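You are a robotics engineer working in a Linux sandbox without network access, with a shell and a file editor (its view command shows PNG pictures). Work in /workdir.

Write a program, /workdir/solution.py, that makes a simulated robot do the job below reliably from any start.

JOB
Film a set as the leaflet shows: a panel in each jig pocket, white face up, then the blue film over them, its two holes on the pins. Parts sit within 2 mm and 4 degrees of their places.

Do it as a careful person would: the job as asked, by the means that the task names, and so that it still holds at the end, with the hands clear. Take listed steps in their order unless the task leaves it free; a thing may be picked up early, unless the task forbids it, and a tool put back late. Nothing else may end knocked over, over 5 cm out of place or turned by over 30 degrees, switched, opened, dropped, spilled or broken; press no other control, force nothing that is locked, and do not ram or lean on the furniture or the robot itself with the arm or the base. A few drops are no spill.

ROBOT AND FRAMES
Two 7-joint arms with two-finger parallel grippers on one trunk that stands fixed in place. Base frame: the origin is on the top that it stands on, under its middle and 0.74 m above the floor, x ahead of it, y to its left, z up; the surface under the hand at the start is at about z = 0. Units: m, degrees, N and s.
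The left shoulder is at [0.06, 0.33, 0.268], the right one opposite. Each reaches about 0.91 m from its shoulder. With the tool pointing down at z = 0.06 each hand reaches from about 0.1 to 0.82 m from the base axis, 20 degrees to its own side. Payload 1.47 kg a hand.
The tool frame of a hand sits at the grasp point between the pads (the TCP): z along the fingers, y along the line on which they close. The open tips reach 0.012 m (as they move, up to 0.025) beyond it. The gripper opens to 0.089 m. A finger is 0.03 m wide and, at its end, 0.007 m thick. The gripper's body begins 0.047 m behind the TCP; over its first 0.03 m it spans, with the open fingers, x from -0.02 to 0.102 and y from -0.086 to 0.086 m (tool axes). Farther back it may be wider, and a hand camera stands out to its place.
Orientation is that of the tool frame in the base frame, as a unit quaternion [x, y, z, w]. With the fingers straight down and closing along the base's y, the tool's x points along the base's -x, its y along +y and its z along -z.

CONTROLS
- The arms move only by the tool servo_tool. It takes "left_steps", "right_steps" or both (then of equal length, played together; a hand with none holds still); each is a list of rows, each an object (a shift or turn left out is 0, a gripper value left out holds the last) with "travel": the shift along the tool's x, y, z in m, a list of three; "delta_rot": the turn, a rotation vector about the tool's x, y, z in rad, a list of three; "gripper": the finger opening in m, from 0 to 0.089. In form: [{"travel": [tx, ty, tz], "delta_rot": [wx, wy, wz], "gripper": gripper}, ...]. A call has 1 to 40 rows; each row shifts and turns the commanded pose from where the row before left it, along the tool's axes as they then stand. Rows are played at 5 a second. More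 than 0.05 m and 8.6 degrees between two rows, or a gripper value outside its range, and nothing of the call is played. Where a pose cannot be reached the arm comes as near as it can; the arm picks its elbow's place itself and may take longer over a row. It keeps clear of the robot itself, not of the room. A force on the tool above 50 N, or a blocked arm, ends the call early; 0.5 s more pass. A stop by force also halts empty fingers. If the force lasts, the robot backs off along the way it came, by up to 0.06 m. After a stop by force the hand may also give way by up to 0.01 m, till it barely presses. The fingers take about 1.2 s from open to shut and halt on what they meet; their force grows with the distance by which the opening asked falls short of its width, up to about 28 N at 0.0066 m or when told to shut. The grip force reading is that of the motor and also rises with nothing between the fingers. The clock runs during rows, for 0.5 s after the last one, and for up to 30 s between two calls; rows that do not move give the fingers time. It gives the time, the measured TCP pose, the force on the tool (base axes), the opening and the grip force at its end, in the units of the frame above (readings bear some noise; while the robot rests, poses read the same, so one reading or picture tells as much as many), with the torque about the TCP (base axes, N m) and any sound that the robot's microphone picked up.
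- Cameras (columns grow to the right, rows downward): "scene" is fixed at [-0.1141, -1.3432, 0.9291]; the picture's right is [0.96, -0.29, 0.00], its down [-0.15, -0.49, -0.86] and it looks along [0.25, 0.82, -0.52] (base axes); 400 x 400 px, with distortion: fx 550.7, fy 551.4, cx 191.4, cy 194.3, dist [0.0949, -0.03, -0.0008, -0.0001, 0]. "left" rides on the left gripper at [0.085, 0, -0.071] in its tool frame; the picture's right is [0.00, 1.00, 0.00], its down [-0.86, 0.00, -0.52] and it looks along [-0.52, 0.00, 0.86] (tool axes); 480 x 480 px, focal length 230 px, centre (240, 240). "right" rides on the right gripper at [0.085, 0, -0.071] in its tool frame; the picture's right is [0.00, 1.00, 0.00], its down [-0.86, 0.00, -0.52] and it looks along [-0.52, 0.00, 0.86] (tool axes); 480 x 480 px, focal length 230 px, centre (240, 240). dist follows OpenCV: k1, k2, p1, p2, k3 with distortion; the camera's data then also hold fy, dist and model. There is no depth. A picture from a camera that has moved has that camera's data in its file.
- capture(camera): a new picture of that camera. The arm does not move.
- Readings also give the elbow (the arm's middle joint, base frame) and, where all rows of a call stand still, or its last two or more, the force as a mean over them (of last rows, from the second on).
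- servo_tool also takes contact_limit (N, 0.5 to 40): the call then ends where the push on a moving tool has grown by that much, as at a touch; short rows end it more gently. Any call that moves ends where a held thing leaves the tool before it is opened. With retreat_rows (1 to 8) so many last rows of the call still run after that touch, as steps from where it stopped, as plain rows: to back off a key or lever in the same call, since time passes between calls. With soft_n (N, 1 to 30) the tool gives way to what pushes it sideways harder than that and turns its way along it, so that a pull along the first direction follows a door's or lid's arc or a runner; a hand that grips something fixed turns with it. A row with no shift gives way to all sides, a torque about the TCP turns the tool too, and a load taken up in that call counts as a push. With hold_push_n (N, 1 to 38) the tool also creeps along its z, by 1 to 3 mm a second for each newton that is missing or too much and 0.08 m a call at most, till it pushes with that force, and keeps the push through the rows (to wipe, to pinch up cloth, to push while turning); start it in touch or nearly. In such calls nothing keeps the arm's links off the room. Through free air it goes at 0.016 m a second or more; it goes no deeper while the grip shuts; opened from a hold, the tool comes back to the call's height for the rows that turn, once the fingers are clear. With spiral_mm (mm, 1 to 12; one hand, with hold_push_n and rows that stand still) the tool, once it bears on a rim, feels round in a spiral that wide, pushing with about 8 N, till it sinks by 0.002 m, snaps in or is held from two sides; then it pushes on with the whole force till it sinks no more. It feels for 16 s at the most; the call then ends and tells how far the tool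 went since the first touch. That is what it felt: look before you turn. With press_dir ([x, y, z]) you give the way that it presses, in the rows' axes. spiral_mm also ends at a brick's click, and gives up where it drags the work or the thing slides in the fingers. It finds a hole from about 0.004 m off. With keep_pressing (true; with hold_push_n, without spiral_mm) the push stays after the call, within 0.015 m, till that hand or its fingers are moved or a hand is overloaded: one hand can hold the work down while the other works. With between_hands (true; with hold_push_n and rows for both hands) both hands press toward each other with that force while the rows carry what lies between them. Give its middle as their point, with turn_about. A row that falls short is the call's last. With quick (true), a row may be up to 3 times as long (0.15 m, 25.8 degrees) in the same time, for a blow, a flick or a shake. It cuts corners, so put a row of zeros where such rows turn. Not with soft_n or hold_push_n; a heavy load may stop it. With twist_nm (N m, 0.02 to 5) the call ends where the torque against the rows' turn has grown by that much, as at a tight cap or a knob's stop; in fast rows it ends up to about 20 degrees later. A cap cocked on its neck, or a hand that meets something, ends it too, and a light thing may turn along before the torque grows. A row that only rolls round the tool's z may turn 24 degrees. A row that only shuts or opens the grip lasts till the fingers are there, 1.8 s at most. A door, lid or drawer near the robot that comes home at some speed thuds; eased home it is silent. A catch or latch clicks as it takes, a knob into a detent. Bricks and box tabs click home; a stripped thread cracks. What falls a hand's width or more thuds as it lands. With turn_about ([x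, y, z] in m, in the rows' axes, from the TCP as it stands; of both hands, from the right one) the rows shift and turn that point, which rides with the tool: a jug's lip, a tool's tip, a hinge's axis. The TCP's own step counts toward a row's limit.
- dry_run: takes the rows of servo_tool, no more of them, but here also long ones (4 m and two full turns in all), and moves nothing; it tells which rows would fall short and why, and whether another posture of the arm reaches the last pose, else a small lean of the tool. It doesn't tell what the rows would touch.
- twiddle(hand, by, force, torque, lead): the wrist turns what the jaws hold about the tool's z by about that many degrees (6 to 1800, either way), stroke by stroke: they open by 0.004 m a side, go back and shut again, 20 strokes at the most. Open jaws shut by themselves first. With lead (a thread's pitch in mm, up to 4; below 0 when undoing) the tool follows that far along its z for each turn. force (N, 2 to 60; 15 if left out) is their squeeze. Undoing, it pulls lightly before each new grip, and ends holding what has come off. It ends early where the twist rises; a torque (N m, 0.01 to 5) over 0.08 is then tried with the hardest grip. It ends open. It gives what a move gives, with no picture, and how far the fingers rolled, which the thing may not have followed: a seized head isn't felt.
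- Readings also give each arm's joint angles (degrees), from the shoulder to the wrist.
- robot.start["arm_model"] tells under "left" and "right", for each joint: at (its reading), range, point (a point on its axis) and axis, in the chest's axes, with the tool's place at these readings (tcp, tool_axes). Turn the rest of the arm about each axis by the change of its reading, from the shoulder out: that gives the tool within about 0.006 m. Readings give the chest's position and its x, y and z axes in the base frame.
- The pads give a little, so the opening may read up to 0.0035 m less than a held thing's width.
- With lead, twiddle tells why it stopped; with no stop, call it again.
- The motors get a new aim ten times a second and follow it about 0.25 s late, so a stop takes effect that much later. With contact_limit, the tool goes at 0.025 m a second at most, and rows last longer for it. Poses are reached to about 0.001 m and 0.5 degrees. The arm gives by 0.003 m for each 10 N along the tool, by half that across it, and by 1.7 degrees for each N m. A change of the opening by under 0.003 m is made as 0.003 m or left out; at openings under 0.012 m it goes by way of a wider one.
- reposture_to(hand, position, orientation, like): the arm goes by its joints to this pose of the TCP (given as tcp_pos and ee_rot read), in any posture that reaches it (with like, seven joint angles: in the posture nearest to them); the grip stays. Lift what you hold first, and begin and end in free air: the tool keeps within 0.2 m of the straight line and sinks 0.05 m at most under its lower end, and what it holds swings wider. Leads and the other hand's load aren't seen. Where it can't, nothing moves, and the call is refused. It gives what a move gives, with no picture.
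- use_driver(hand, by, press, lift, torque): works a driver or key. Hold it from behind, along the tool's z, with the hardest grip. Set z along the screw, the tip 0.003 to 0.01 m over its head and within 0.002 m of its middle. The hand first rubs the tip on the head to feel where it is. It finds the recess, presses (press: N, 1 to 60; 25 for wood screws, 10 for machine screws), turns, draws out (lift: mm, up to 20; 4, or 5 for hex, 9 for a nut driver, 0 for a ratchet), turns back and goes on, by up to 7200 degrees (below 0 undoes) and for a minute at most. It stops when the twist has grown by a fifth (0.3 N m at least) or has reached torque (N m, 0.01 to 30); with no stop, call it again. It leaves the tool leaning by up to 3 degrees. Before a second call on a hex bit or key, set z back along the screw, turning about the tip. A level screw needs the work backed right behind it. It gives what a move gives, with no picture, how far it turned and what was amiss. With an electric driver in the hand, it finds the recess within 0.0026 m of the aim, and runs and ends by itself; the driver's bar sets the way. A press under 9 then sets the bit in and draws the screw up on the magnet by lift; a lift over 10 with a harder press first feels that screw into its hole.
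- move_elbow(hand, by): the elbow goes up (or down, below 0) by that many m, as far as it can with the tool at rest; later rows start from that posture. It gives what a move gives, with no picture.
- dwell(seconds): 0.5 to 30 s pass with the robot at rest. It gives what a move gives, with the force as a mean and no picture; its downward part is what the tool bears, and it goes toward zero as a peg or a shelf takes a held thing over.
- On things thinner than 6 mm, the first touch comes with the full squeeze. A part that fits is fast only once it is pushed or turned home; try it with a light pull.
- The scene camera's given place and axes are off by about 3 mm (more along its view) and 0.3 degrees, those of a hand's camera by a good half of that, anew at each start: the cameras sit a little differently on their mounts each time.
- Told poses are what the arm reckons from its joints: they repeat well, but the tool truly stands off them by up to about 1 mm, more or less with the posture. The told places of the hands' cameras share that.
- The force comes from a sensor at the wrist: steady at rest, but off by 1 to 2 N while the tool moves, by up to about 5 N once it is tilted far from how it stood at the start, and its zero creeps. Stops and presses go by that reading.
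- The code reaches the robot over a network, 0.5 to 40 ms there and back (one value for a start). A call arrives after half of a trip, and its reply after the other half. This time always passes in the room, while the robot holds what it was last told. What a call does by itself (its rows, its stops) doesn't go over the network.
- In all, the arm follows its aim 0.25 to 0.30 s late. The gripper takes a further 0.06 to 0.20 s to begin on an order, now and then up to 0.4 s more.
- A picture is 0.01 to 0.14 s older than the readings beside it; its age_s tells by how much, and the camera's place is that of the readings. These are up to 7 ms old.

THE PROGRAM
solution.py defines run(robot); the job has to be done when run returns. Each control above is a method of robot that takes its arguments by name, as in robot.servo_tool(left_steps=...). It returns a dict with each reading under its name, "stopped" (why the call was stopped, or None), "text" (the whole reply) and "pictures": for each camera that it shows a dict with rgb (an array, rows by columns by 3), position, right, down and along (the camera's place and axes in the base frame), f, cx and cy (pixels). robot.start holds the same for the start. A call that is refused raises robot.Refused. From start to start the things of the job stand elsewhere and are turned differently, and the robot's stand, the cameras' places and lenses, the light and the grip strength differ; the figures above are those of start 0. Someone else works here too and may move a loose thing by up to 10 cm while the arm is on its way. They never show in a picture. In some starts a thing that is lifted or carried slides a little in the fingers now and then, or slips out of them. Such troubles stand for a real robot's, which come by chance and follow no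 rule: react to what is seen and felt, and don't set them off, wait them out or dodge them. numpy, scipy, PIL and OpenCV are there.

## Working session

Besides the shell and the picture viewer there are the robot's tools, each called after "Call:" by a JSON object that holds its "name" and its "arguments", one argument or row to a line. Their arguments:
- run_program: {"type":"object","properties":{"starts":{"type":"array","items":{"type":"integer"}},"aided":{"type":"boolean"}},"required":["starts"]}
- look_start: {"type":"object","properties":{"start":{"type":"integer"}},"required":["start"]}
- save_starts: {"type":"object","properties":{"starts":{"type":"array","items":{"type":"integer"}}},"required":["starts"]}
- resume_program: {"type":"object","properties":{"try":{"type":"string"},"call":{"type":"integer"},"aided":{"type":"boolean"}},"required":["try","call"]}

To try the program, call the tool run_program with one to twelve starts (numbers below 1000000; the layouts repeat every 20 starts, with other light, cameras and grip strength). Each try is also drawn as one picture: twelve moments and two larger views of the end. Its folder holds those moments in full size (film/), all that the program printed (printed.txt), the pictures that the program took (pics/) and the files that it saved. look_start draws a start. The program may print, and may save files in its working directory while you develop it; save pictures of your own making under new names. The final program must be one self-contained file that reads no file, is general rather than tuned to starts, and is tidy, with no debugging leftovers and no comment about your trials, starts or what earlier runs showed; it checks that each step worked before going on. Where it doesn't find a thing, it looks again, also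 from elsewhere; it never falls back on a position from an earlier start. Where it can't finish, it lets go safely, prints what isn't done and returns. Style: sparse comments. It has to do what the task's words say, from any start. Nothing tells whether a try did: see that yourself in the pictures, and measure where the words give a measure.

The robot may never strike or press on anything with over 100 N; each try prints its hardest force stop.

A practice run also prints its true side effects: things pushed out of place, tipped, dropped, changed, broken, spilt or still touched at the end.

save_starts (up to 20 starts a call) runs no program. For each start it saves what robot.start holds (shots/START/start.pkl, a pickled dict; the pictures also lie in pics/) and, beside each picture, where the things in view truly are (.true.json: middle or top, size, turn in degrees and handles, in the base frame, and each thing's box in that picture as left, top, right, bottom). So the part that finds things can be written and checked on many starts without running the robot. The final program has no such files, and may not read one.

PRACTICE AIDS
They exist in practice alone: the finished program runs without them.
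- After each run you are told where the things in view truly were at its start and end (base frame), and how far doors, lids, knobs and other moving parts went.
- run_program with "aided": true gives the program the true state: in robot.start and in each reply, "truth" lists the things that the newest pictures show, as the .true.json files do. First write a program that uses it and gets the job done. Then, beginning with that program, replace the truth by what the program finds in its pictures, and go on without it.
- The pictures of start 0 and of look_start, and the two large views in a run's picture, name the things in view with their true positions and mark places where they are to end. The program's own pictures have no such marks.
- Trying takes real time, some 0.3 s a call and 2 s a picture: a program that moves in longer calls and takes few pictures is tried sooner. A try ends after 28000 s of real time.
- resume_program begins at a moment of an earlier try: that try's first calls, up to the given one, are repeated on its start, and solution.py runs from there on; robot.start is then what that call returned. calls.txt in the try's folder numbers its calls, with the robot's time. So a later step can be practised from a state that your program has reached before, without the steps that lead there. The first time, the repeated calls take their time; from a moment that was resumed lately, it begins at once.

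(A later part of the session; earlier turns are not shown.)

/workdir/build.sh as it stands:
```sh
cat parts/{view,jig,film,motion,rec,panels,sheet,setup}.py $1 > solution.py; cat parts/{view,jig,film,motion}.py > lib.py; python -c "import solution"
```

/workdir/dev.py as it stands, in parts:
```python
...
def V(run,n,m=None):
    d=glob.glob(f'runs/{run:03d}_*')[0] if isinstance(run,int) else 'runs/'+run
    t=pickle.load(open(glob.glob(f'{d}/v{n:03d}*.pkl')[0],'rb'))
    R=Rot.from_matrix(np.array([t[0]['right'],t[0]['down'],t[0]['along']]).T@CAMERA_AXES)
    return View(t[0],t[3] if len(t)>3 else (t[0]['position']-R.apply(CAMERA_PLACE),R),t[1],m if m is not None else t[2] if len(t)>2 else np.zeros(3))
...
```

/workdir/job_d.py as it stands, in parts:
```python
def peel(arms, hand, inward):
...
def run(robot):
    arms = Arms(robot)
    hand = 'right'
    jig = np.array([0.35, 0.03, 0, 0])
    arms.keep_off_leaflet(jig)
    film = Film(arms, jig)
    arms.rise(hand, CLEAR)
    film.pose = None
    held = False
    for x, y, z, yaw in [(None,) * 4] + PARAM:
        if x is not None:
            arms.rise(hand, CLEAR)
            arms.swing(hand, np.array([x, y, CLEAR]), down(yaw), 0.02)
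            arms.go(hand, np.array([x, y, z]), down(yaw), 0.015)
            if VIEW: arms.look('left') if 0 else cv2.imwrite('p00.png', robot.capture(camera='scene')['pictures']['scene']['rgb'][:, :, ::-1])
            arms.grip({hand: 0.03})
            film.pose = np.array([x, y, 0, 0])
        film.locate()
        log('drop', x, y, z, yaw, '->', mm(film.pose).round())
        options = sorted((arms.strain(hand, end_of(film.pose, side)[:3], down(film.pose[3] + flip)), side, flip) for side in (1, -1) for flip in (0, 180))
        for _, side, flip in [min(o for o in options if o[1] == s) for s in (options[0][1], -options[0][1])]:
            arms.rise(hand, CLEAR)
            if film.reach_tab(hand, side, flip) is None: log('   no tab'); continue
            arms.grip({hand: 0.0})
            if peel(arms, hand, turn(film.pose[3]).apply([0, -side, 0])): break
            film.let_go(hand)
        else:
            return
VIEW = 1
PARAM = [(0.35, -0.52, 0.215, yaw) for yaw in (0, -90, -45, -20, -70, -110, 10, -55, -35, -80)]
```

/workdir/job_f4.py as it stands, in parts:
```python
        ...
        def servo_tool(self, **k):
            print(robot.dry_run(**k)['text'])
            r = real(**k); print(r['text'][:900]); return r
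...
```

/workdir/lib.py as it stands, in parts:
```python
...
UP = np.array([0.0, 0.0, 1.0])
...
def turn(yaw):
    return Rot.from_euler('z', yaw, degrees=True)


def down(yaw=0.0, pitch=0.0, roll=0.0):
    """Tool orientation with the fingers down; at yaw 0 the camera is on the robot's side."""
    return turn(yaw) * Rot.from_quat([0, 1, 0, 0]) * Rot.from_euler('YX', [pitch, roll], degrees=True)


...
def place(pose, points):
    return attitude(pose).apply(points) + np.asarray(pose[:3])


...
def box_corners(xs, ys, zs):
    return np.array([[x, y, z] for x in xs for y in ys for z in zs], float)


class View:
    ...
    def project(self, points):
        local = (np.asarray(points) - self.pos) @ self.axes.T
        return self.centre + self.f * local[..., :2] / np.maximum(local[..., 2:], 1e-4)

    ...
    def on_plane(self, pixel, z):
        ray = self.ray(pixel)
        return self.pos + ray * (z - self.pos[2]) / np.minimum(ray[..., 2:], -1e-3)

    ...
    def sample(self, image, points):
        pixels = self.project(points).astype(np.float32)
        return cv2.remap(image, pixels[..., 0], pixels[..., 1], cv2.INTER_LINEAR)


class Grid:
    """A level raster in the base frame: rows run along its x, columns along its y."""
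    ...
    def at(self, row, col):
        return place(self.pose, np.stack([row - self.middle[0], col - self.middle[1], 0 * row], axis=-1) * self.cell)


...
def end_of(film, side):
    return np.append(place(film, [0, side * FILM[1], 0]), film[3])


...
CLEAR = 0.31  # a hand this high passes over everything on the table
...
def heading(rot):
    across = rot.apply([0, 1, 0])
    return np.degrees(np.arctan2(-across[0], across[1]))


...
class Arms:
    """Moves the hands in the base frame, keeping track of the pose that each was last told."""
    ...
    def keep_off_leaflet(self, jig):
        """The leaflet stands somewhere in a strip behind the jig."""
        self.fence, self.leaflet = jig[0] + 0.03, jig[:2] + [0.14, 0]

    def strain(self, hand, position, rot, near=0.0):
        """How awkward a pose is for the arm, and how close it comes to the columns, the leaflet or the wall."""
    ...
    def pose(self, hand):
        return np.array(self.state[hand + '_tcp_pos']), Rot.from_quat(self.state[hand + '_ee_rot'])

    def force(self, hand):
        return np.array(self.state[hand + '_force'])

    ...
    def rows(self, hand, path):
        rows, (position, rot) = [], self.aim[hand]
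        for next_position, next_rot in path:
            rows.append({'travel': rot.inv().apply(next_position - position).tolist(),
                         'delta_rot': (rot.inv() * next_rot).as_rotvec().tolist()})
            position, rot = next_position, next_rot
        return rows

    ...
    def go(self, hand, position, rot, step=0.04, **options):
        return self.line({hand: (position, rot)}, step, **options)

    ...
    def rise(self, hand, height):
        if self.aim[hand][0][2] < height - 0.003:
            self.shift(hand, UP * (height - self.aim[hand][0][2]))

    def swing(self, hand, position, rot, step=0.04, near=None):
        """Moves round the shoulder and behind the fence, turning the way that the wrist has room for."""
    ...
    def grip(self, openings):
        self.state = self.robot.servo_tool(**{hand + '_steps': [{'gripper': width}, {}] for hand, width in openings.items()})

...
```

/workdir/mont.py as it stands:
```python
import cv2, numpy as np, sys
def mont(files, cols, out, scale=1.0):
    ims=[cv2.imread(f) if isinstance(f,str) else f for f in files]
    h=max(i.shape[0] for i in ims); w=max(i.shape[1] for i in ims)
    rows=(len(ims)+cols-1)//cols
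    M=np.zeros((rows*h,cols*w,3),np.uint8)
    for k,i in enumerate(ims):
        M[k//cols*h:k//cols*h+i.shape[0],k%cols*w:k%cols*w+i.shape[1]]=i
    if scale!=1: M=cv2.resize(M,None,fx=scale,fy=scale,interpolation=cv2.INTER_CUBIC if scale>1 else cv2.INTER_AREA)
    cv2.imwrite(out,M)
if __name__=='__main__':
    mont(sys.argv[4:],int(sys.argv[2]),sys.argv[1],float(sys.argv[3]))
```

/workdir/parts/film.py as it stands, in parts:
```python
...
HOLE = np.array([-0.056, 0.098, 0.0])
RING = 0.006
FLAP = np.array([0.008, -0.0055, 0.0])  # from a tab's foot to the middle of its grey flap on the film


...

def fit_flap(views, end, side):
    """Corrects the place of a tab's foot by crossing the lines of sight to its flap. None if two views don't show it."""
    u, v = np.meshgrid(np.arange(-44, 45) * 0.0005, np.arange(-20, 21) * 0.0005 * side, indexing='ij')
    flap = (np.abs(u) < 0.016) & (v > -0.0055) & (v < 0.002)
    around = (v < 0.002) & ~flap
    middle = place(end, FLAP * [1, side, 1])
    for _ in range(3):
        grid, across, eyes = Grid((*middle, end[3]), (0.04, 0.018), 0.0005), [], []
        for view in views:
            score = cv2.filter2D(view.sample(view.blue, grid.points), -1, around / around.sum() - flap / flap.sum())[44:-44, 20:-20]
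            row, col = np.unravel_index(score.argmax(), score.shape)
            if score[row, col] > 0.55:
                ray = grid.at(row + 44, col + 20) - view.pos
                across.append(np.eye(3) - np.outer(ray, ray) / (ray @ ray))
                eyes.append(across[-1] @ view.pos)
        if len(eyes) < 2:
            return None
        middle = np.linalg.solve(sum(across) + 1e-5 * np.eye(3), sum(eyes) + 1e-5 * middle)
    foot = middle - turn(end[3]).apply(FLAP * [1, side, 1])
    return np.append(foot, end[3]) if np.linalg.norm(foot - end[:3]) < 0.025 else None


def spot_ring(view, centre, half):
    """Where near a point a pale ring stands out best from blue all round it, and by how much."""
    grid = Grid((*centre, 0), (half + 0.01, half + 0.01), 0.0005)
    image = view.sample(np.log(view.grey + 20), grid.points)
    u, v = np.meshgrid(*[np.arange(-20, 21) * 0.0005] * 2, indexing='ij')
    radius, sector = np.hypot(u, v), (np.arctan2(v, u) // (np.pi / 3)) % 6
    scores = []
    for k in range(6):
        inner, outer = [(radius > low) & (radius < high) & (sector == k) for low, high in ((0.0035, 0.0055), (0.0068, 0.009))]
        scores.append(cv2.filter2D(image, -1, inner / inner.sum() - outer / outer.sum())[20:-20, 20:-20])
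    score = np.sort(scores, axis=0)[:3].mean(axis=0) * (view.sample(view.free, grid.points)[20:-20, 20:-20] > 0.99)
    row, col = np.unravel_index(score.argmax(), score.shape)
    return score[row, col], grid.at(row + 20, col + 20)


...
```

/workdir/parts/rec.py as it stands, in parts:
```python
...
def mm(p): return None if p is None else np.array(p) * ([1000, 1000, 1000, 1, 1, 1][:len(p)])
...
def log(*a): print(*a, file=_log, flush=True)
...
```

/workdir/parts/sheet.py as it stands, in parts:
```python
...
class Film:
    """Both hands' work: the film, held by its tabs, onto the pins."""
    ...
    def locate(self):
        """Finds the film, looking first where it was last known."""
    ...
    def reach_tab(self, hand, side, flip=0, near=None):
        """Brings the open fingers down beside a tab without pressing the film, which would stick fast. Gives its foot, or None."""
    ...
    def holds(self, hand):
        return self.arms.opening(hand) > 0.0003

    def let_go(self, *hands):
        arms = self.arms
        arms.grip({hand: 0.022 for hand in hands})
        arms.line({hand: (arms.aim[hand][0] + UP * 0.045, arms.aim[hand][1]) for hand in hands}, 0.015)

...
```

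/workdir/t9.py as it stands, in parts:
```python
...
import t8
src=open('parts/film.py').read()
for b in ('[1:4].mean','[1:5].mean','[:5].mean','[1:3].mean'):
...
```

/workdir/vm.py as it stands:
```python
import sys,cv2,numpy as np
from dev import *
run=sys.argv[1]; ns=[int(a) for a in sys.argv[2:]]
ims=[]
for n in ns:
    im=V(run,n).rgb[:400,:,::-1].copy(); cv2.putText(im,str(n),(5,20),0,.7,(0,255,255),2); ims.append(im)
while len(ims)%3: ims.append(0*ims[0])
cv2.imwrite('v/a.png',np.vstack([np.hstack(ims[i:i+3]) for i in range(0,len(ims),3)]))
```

View /workdir/v/a.png

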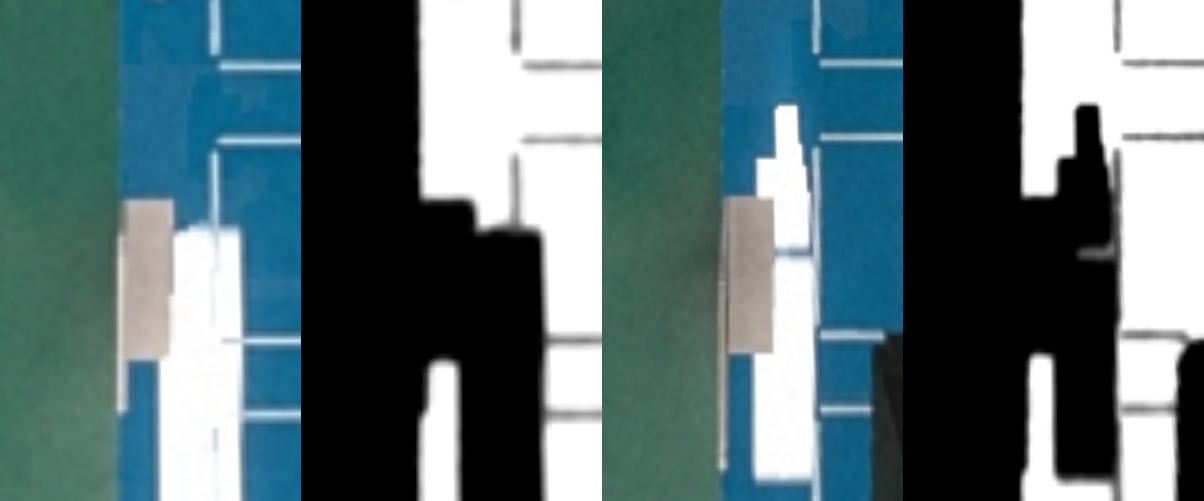

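```bash
cd /workdir && python - <<'E'
s=open('parts/film.py').read()
s=s.replace("""            score = cv2.filter2D(view.sample(view.blue, grid.points), -1, around / around.sum() - flap / flap.sum())[44:-44, 20:-20]
""","""            film = view.sample(np.maximum(view.blue, view.grey > GLARE), grid.points)
            score = cv2.filter2D(film, -1, around / around.sum() - flap / flap.sum())[44:-44, 20:-20]
""")
s=s.replace("RING = 0.006\n","RING = 0.006\nGLARE = 235\n")
open('parts/film.py','w').write(s)
E
bash build.sh; cat > t12.py <<'E'
from dev import *
import re
out=[]
for f in sorted(glob.glob('runs/0[0-9][0-9]_*/log.txt')):
    L=open(f).read().split('\n'); run=f.split('/')[1]
    idx=[i for i,l in enumerate(L) if 'reach_tab' in l and L[i+1].startswith('  end') and '[' in L[i+1]]
    for i in idx:
        if i-2 not in idx or i-4 in idx: continue
        try: e=np.array(re.findall(r'\[([^\]]*)\]',L[i+1])[-1 if int(run[:3])<41 else 0].split(),float)/[1000,1000,1000,1]
        except Exception: continue
        vs=[V(run,int(L[k].split()[1][1:4])) for k in (i-2,i)]
        side=max((1,-1),key=lambda s:-vs[1].sample(vs[1].blue,place(e,np.array([[0.03,s*0.02,0],[-0.03,s*0.02,0]]))[None]).mean())
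        r=fit_flap(vs,e,side)
        g=[int(np.median(v.sample(v.grey,place(e,FLAP*[1,side,1]+box_corners((-.008,0,.008),(0,),(0,)))[None]))) for v in vs]
        out.append((run,round(e[2]*1000),None if r is None else turn(-e[3]).apply(r[:3]-e[:3]).round(3)*1000,g,int(vs[1].grey.max())))
print(len(out))
D=np.array([o[2] for o in out if o[2] is not None]); print(D.mean(0),D.std(0), 'flap grey',np.percentile([o[3] for o in out],[0,50,100]))
for o in out:
    if o[2] is None or np.abs(o[2]).max()>4.5 or o[0].startswith('049'): print(o)
E
python t12.py
```

```text
87
[-0.92 -0.16  0.52] [3.54 0.65 5.92] flap grey [ 35.  131.5 197. ]
('019_start0', 2, None, [38, 38], 255)
('019_start0', 0, array([-4., -1.,  5.]), [121, 119], 255)
('019_start6', 1, array([ 2.,  1., -5.]), [178, 156], 245)
('019_start8', 0, array([-14.,  -1.,  12.]), [108, 99], 237)
('019_start8', 7, array([ 0., -1.,  7.]), [111, 100], 255)
('022_start18', 9, None, [128, 119], 238)
('022_start18', 17, array([ 4., -2., -8.]), [151, 126], 243)
('022_start18', 11, array([ 0., -0., -5.]), [94, 91], 255)
('022_start19', 1, array([ 4.,  0., -7.]), [197, 151], 255)
('022_start19', 14, array([-3., -1.,  5.]), [168, 158], 255)
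('022_start19', -18, None, [39, 35], 255)
('022_start19', 14, array([ 2.,  0., -8.]), [95, 98], 242)
('022_start4', 15, array([  4.,  -0., -15.]), [138, 132], 235)
('022_start4', 0, array([-7.,  1.,  7.]), [125, 96], 208)
('022_start4', -1, array([-9., -0.,  9.]), [145, 135], 255)
('022_start4', -2, array([-8., -1.,  8.]), [111, 100], 230)
('022_start4', 8, array([-9.,  1.,  8.]), [137, 121], 231)
('022_start4', 11, array([-5., -1.,  3.]), [146, 134], 255)
('027_start1', 26, None, [163, 176], 255)
('027_start1', 26, None, [178, 166], 255)
('027_start1', 26, None, [176, 169], 255)
('027_start1', 26, None, [176, 163], 255)
('027_start1', 26, None, [177, 176], 255)
('027_start2', 0, None, [42, 35], 255)
('027_start2', 3, None, [37, 40], 255)
('027_start2', 3, None, [35, 38], 255)
('027_start3', 10, array([ 2., -1., -6.]), [125, 120], 255)
('027_start7', 2, array([-4.,  1., -8.]), [120, 137], 255)
('027_start7', 2, array([2., 0., 5.]), [122, 122], 255)
('027_start9', 25, array([  3.,  -2., -21.]), [164, 146], 253)
('041_start10', 12, array([-0.,  0., -5.]), [132, 117], 250)
('041_start10', 11, array([ 1.,  0., -6.]), [129, 127], 255)
('041_start11', 2, array([ 4.,  1., -7.]), [127, 119], 202)
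('041_start11', 9, None, [134, 128], 255)
('041_start12', 12, array([ 2., -0., -9.]), [121, 114], 255)
('041_start12', 16, array([ 2.,  1., -6.]), [86, 93], 255)
('041_start13', -3, array([-3.,  0.,  5.]), [138, 141], 255)
('047_start13', -8, array([10., -0., 13.]), [161, 124], 255)
('047_start13', -7, array([-3.,  0., 13.]), [152, 126], 255)
('047_start13', -6, array([ 6.,  0., 13.]), [169, 133], 255)
('049_start13', -3, array([-1.,  0.,  2.]), [143, 131], 255)
('049_start13', -9, array([-11.,   0.,  10.]), [158, 132], 255)
('049_start13', -2, array([-1.,  0.,  1.]), [166, 138], 255)
('049_start13', -2, array([-1.,  0.,  2.]), [161, 150], 255)
('049_start13', -2, array([-2., -0.,  2.]), [194, 151], 255)
('049_start13', -1, array([-0.,  0.,  0.]), [157, 146], 255)
('049_start13', -2, array([-1., -1.,  2.]), [185, 175], 255)
```

```bash
cd /workdir && python - <<'E'
s=open('parts/film.py').read()
s=s.replace("""    foot = middle - turn(end[3]).apply(FLAP * [1, side, 1])
""","""    middle = views[-1].on_plane(views[-1].project(middle), max(middle[2], 0.001))
    foot = middle - turn(end[3]).apply(FLAP * [1, side, 1])
""")
open('parts/film.py','w').write(s)
s=open('job_d.py').read()
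s=s.replace("(0.35, -0.52, 0.215, yaw)","(0.4, -0.49, 0.215, yaw)")
s=s.replace("            if peel(","            if not film.holds(hand): log('   missed'); film.let_go(hand); continue\n            if peel(")
open('job_d.py','w').write(s)
E
bash build.sh job_d.py
```

```text
(no output)
```

Call:
{"name": "resume_program", "arguments": {
  "try": "041_start13",
  "call": 8
}}

```text
start 13: the program ran to its end; ended at 222 s after 167 calls; force stops 0; side effects: none; picture: runs/050_start13/film.png
truly, at the start (base frame, m): framed light panel middle [0.419, 0.351, 0.014], turned -90.0 degrees; framed light panel middle [0.429, 0.249, 0.014], turned -91.0 degrees; framed light panel middle [0.349, 0.352, 0.014], turned -92.0 degrees; framed light panel middle [0.348, 0.253, 0.014], turned -92.0 degrees; framed light panel middle [0.283, 0.352, 0.014], turned -88.0 degrees; framed light panel middle [0.278, 0.255, 0.014], turned -97.0 degrees; blue tabbed film middle [0.222, -0.357, 0.015], turned 95.0 degrees; filming leaflet middle [0.574, 0.011, 0.133], turned -89.0 degrees
truly, at the end (base frame, m): framed light panel middle [0.419, 0.351, 0.014], turned -90.0 degrees; framed light panel middle [0.429, 0.249, 0.014], turned -91.0 degrees; framed light panel middle [0.349, 0.352, 0.014], turned -92.0 degrees; framed light panel middle [0.348, 0.253, 0.014], turned -92.0 degrees; framed light panel middle [0.283, 0.352, 0.014], turned -88.0 degrees; framed light panel middle [0.278, 0.255, 0.014], turned -97.0 degrees; blue tabbed film middle [0.364, -0.484, 0.013], turned 172.0 degrees
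  [short] right [ 390.79 -491.72  275.47] 5.3 0.1  [-34.1, -22.0, 6.8, 131.3, 2.8, 70.4, -115.0]
```

```bash
cd /workdir && grep -v "view\|short\|  end\|^film" runs/050_start13/log.txt | cut -c1-300 | head -40
```

```text
drop None None None None -> [ 221. -358.   -3. -175.]
   peeled None None
drop 0.4 -0.49 0.215 0 -> [ 391. -484.   -3.   -9.]
   peeled (5, 1, -20) (51, -4, -1)
drop 0.4 -0.49 0.215 -90 -> [ 388. -487.    1.  -94.]
   FAILED (24, -3, 0) [(62, 3, -8), (112, -3, -1)]
   no tab
```

```bash
cd /workdir && tail -18 runs/050_start13/log.txt | cut -c1-200; python vm.py 050_start13 6 7 8 9 10 11; python - <<'E'
import cv2
a=cv2.imread('/workdir/v/a.png'); cv2.imwrite('/workdir/v/a.png', cv2.resize(a,None,fx=.75,fy=.75))
E
```

```text
  [view] v006_right_locate t=170
film 0.93 [ 388. -486.    5.   86.] [ 388.27 -487.31    0.85  -94.07]
drop 0.4 -0.49 0.215 -90 -> [ 388. -487.    1.  -94.]
  [view] v007_right_reach_tab t=174
  end right [ 281.98 -479.31   -4.25  -93.75] None
  [view] v008_right_reach_tab t=175
  end right [ 282.27 -480.22   -1.46  -93.71] [ 282.82 -478.92    1.23  -93.71]
   FAILED (24, -3, 0) [(62, 3, -8), (112, -3, -1)]
  [short] right [ 390.79 -491.72  275.47] 5.3 0.1  [-34.1, -22.0, 6.8, 131.3, 2.8, 70.4, -115.0]
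  [view] v009_right_reach_tab t=217
  end right None None
  [view] v010_right_reach_tab t=218
  end right None None
  [view] v011_right_reach_tab t=220
  end right None None
  [view] v012_right_reach_tab t=222
  end right None None
   no tab
```

View /workdir/v/a.png

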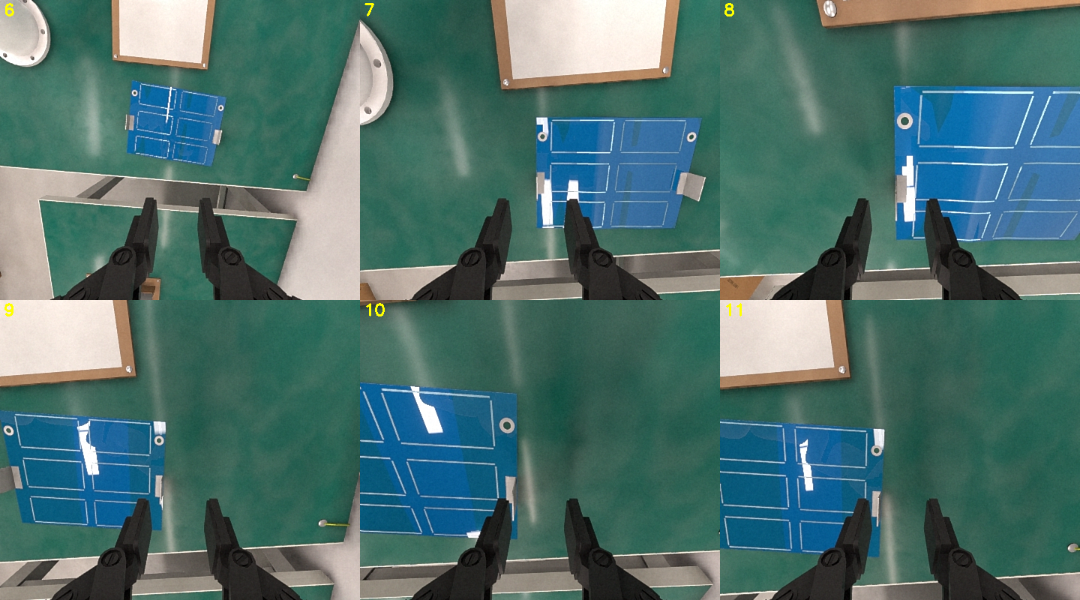

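```bash
cd /workdir && cat > job_d.py <<'E'

def peel(arms, hand, inward):
    p0, rot = arms.pose(hand)
    idle, trace = arms.force(hand), [(0, 0, 0)]
    for k in range(70):
        f = arms.force(hand) - idle
        h = arms.pose(hand)[0][2] - p0[2]
        if h > 0.2: break
        step = 0.004 if h < 0.02 or np.linalg.norm(f) > 4 else 0.01
        aim = arms.aim[hand][0] + step * (UP + inward * min(h / 0.04, 0.6)) + f * [0.0004, 0.0004, 0]
        arms.state = arms.robot.servo_tool(**{hand + '_steps': arms.rows(hand, [(aim, rot)])})
        arms.aim[hand] = aim, rot
        f = arms.force(hand) - idle
        trace.append((round(h * 1000), round(f @ inward), round(f[2])))
        if arms.state['stopped'] or np.linalg.norm(f) > 42:
            log('   FAILED', max(trace, key=lambda t: -t[2]), trace[-2:]); return False
    log('   peeled', max(trace, key=lambda t: -t[2]))
    return True


def run(robot):
    arms = Arms(robot)
    hand = 'right'
    jig = np.array([0.35, 0.03, 0, 0])
    arms.keep_off_leaflet(jig)
    film = Film(arms, jig)
    arms.rise(hand, CLEAR)
    for x, y, z, yaw in [(None,) * 4] + PARAM:
        if x is not None:
            arms.rise(hand, 0.26)
            arms.swing(hand, np.array([x, y, 0.26]), down(yaw), 0.02)
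            arms.go(hand, np.array([x, y, z]), down(yaw), 0.015)
            arms.grip({hand: 0.03})
            film.pose = np.array([x, y, 0, 0])
        for attempt in range(3):
            film.locate()
            log('drop', z, yaw, '->', mm(film.pose).round())
            options = sorted((arms.strain(hand, end_of(film.pose, side)[:3], down(film.pose[3] + flip)), side, flip) for side in (1, -1) for flip in (0, 180))
            _, side, flip = options[0] if attempt != 1 else min(o for o in options if o[1] != options[0][1])
            arms.rise(hand, CLEAR)
            if film.reach_tab(hand, side, flip) is None: log('   no tab'); continue
            arms.grip({hand: 0.0})
            if not film.holds(hand): log('   missed'); film.let_go(hand); continue
            if peel(arms, hand, turn(film.pose[3]).apply([0, -side, 0])): break
            film.let_go(hand)
        else:
            return
PARAM = [(0.4, -0.49, 0.215, yaw) for yaw in (-45, -20, -70, -110, 10, -55, -35, -80, -10, -60, -100, -30)]
E
bash build.sh job_d.py
```

```text
(no output)
```

Call:
{"name": "resume_program", "arguments": {
  "try": "041_start13",
  "call": 8
}}

```text
start 13: the program ran to its end; ended at 788 s after 619 calls; force stops 0; side effects: fs film is still touched; picture: runs/051_start13/film.png
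truly, at the start (base frame, m): framed light panel middle [0.419, 0.351, 0.014], turned -90.0 degrees; framed light panel middle [0.429, 0.249, 0.014], turned -91.0 degrees; framed light panel middle [0.349, 0.352, 0.014], turned -92.0 degrees; framed light panel middle [0.348, 0.253, 0.014], turned -92.0 degrees; framed light panel middle [0.283, 0.352, 0.014], turned -88.0 degrees; framed light panel middle [0.278, 0.255, 0.014], turned -97.0 degrees; blue tabbed film middle [0.222, -0.357, 0.015], turned 95.0 degrees; filming leaflet middle [0.574, 0.011, 0.133], turned -89.0 degrees
truly, at the end (base frame, m): framed light panel middle [0.419, 0.351, 0.014], turned -90.0 degrees; framed light panel middle [0.429, 0.249, 0.014], turned -91.0 degrees; framed light panel middle [0.349, 0.352, 0.014], turned -92.0 degrees; framed light panel middle [0.348, 0.253, 0.014], turned -92.0 degrees; framed light panel middle [0.283, 0.352, 0.014], turned -88.0 degrees; framed light panel middle [0.278, 0.255, 0.014], turned -97.0 degrees; blue tabbed film middle [0.406, -0.481, 0.133], turned -117.0 degrees
```

```bash
cd /workdir && grep -v "view\|short\|  end\|^film" runs/051_start13/log.txt | cut -c1-300 | paste - - | head -40
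```

```text
drop None None -> [ 221. -358.   -3. -175.]	   peeled (0, 0, -1)
drop 0.215 -45 -> [ 392. -491.   -2.  -52.]	   peeled (53, 4, -8)
drop 0.215 -20 -> [ 399. -493.   -3.  -19.]	   peeled (3, 1, -18)
drop 0.215 -70 -> [ 380. -499.   -3.  -69.]	   peeled (4, 0, -1)
drop 0.215 -110 -> [ 411. -491.   -3. -110.]	   peeled (3, 1, -1)
drop 0.215 10 -> [ 394. -496.   -2.   12.]	   peeled (5, 1, -19)
drop 0.215 -55 -> [ 392. -495.    0.  -54.]	   peeled (80, 0, -3)
drop 0.215 -35 -> [ 399. -498.   -1.  -30.]	   peeled (0, -1, -1)
drop 0.215 -80 -> [ 406. -493.   -3.  -83.]	   peeled (40, 1, -17)
drop 0.215 -10 -> [ 400. -489.   -3.  -13.]	   peeled (4, 1, -18)
drop 0.215 -60 -> [ 395. -491.   -3.  -60.]	   FAILED (4, 0, -1) [(34, -4, 0), (38, -4, 0)]
drop 0.215 -60 -> [ 395. -490.   -3.  -59.]	   peeled (4, 1, -18)
drop 0.215 -100 -> [ 397. -494.    0.   82.]	   peeled (50, -1, -3)
drop 0.215 -30 -> [ 395. -495.    1.  -30.]	   peeled (54, -3, -1)
```

```bash
cd /workdir && python - <<'E'
from dev import *
ims=[];bs=[]
for n in (46,48,56,57):
    v=V('041_start10',n); ims.append(v.rgb[:330,60:420,::-1]); bs.append(np.dstack([v.blue[:330,60:420]*255]*3).astype(np.uint8))
cv2.imwrite('v/a.png',np.vstack([np.hstack(ims),np.hstack(bs)]))
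E
```

```text
(no output)
```

View /workdir/v/a.png

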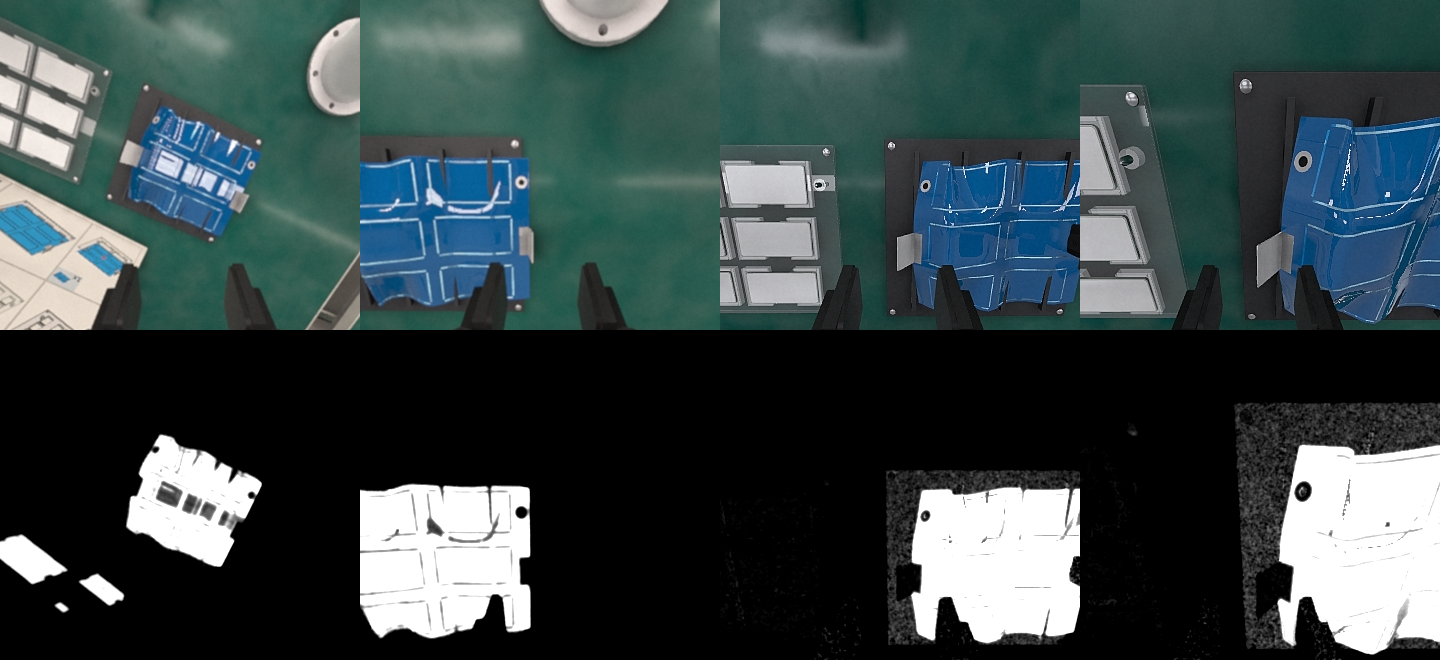

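```bash
cd /workdir && cp -r parts parts_old_041 && python - <<'E'
s=open('parts/film.py').read()
a=s.index('def fit_flap'); b=s.index('def spot_ring')
s=s[:a]+'''def spot_flap(view, middle, yaw, side):
    """Where near a point a tab's grey flap makes a notch in the blue, or None."""
    u, v = np.meshgrid(np.arange(-44, 45) * 0.0005, np.arange(-20, 21) * 0.0005 * side, indexing='ij')
    band = (v > -0.0055) & (v < 0.002)
    grid = Grid((*middle, yaw), (0.047, 0.04), 0.0005)
    film = view.sample(np.maximum(view.blue, (view.grey > GLARE) | (view.free < 1)), grid.points)
    flap, *around = [cv2.filter2D(film, -1, part / part.sum())[44:-44, 20:-20]
                     for part in (band & (np.abs(u) < 0.016), band & (u >= 0.016), band & (u <= -0.016), v <= -0.0055)]
    score = (np.mean(around, axis=0) + np.min(around, axis=0)) / 2 - flap
    row, col = np.unravel_index(score.argmax(), score.shape)
    return grid.at(row + 44, col + 20) if score[row, col] > 0.5 else None


def fit_flap(views, end, side):
    """Corrects the place of a tab's foot by crossing the lines of sight to its flap, and tells if two views agree on it."""
    middle = place(end, FLAP * [1, side, 1])
    for _ in range(3):
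        sights = [(view, spot_flap(view, middle, end[3], side)) for view in views]
        sights = [(view, (spot - view.pos) / np.linalg.norm(spot - view.pos)) for view, spot in sights if spot is not None][-2:]
        if not sights:
            return end, False
        across = [np.eye(3) - np.outer(ray, ray) for _, ray in sights]
        eyes = [plane @ view.pos for plane, (view, _) in zip(across, sights)]
        middle = np.linalg.solve(sum(across) + 1e-5 * np.eye(3), sum(eyes) + 1e-5 * middle)
    agree = len(sights) == 2 and np.linalg.norm(across[0] @ middle - eyes[0]) < 0.002
    last = sights[-1][0]
    foot = last.on_plane(last.project(middle), max(middle[2], 0.001)) - turn(end[3]).apply(FLAP * [1, side, 1])
    return (np.append(foot, end[3]), agree) if np.linalg.norm(foot - end[:3]) < 0.04 and foot[2] < 0.045 else (end, False)


'''+s[b:]
open('parts/film.py','w').write(s)
E
bash build.sh; cat > t12.py <<'E'
from dev import *
import re
out=[]
for f in sorted(glob.glob('runs/0[0-9][0-9]_*/log.txt')):
    L=open(f).read().split('\n'); run=f.split('/')[1]
    idx=[i for i,l in enumerate(L) if 'reach_tab' in l and L[i+1].startswith('  end')]
    for i in idx:
        if i-2 not in idx or i-4 in idx: continue
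        vs=[V(run,int(L[k].split()[1][1:4])) for k in (i-2,i)]
        v=vs[1]; yaw=heading(v.rot)
        e=np.append(v.tcp-UP*0.07,yaw)
        side=max((1,-1),key=lambda s:-v.sample(v.blue,place(e,np.array([[-0.04,s*0.035,0],[-0.05,s*0.03,0]]))[None]).mean())
        res=[]
        for flip in (0,180):
            e2=e+[0,0,0,flip]; s=side*(1 if flip==0 else -1)
            e2[:3]=place(e2,[0,s*0.004,0])
            r,ok=fit_flap(vs,e2,s); res.append((np.linalg.norm(r-e2)+(not ok),ok,turn(-e2[3]).apply(r[:3]-e2[:3]).round(3)*1000,round(r[2]*1000)))
        out.append((run,L[i].split()[1][1:4])+min(res,key=lambda t:t[0])[1:])
print(len(out), sum(o[2] for o in out))
for o in out:
    if not o[2] or np.abs(o[3][1])>4 or np.abs(o[3]).max()>14: print(o)
E
python t12.py
```

```text
108 97
('019_start0', '005', np.True_, array([-0.,  6., -4.]), 3)
('019_start0', '016', np.True_, array([-1.,  5., -3.]), 4)
('019_start6', '040', np.True_, array([ 0., -5., -8.]), 5)
('019_start8', '045', np.True_, array([-3.,  6.,  8.]), 11)
('022_start18', '074', np.True_, array([ 1.,  5., -5.]), 6)
('022_start18', '077', np.True_, array([ 6.,  2., 29.]), 43)
('022_start18', '080', np.True_, array([  5.,  -6., -16.]), 7)
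('022_start18', '110', np.True_, array([-5., -5., -1.]), 20)
('022_start18', '112', np.True_, array([-1.,  5., -7.]), 12)
('022_start18', '144', np.True_, array([-2., -5., -5.]), 16)
('022_start19', '095', np.True_, array([-1.,  5., -5.]), 1)
('022_start19', '098', np.True_, array([-1., -5., -3.]), 17)
('022_start19', '100', np.True_, array([ -0.,   5., -10.]), 5)
('022_start19', '103', np.True_, array([ -0., -14.,  19.]), 6)
('022_start19', '105', np.True_, array([ -2., -13., -12.]), 10)
('022_start19', '107', np.True_, array([ 0.,  2., 19.]), 6)
('022_start4', '052', np.True_, array([  3.,  -6., -19.]), 1)
('022_start4', '057', np.True_, array([-2.,  5., -0.]), 12)
('022_start4', '060', np.True_, array([-7.,  5.,  5.]), 8)
('022_start4', '092', np.True_, array([-3., -5., -4.]), 15)
('022_start4', '094', np.True_, array([-7.,  5.,  3.]), 17)
('022_start4', '128', np.True_, array([-3.,  5., -4.]), 17)
('027_start1', '003', np.True_, array([-1., -5., -2.]), 3)
('027_start1', '048', False, array([0., 0., 0.]), 32)
('027_start1', '051', False, array([0., 0., 0.]), 31)
('027_start1', '054', False, array([0., 0., 0.]), 31)
('027_start1', '057', False, array([0., 0., 0.]), 31)
('027_start1', '060', False, array([0., 0., 0.]), 31)
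('027_start2', '006', False, array([0., 0., 0.]), 5)
('027_start2', '011', False, array([0., 0., 0.]), 9)
('027_start2', '019', False, array([0., 0., 0.]), 8)
('027_start3', '040', np.True_, array([-1., -5., -6.]), 1)
('027_start3', '044', np.True_, array([  1.,  -5., -13.]), 3)
('027_start3', '046', np.True_, array([  0.,   3., -15.]), 1)
('027_start5', '042', np.True_, array([ 2.,  5., -8.]), 4)
('027_start5', '048', np.True_, array([-2.,  5., -3.]), 18)
('027_start7', '003', np.True_, array([ 0.,  5., -6.]), 1)
('027_start7', '043', np.True_, array([ 1., -5., -4.]), 8)
('027_start9', '042', np.True_, array([  0., -10., -26.]), 3)
('041_start10', '049', np.True_, array([ -0., -17., -15.]), 5)
('041_start10', '063', np.True_, array([ -1., -17., -13.]), 7)
('041_start10', '069', np.True_, array([ -0., -18., -13.]), 6)
('041_start11', '012', False, array([-1.,  0., -0.]), 8)
('041_start11', '015', False, array([-1.,  0., -0.]), 8)
('049_start13', '013', np.True_, array([-1., -0., 16.]), 1)
('049_start13', '016', np.True_, array([-0., -1., 15.]), 1)
('050_start13', '010', False, array([  3., -26.,   4.]), 5)
('051_start13', '041', np.True_, array([-0.,  9.,  0.]), 1)
```

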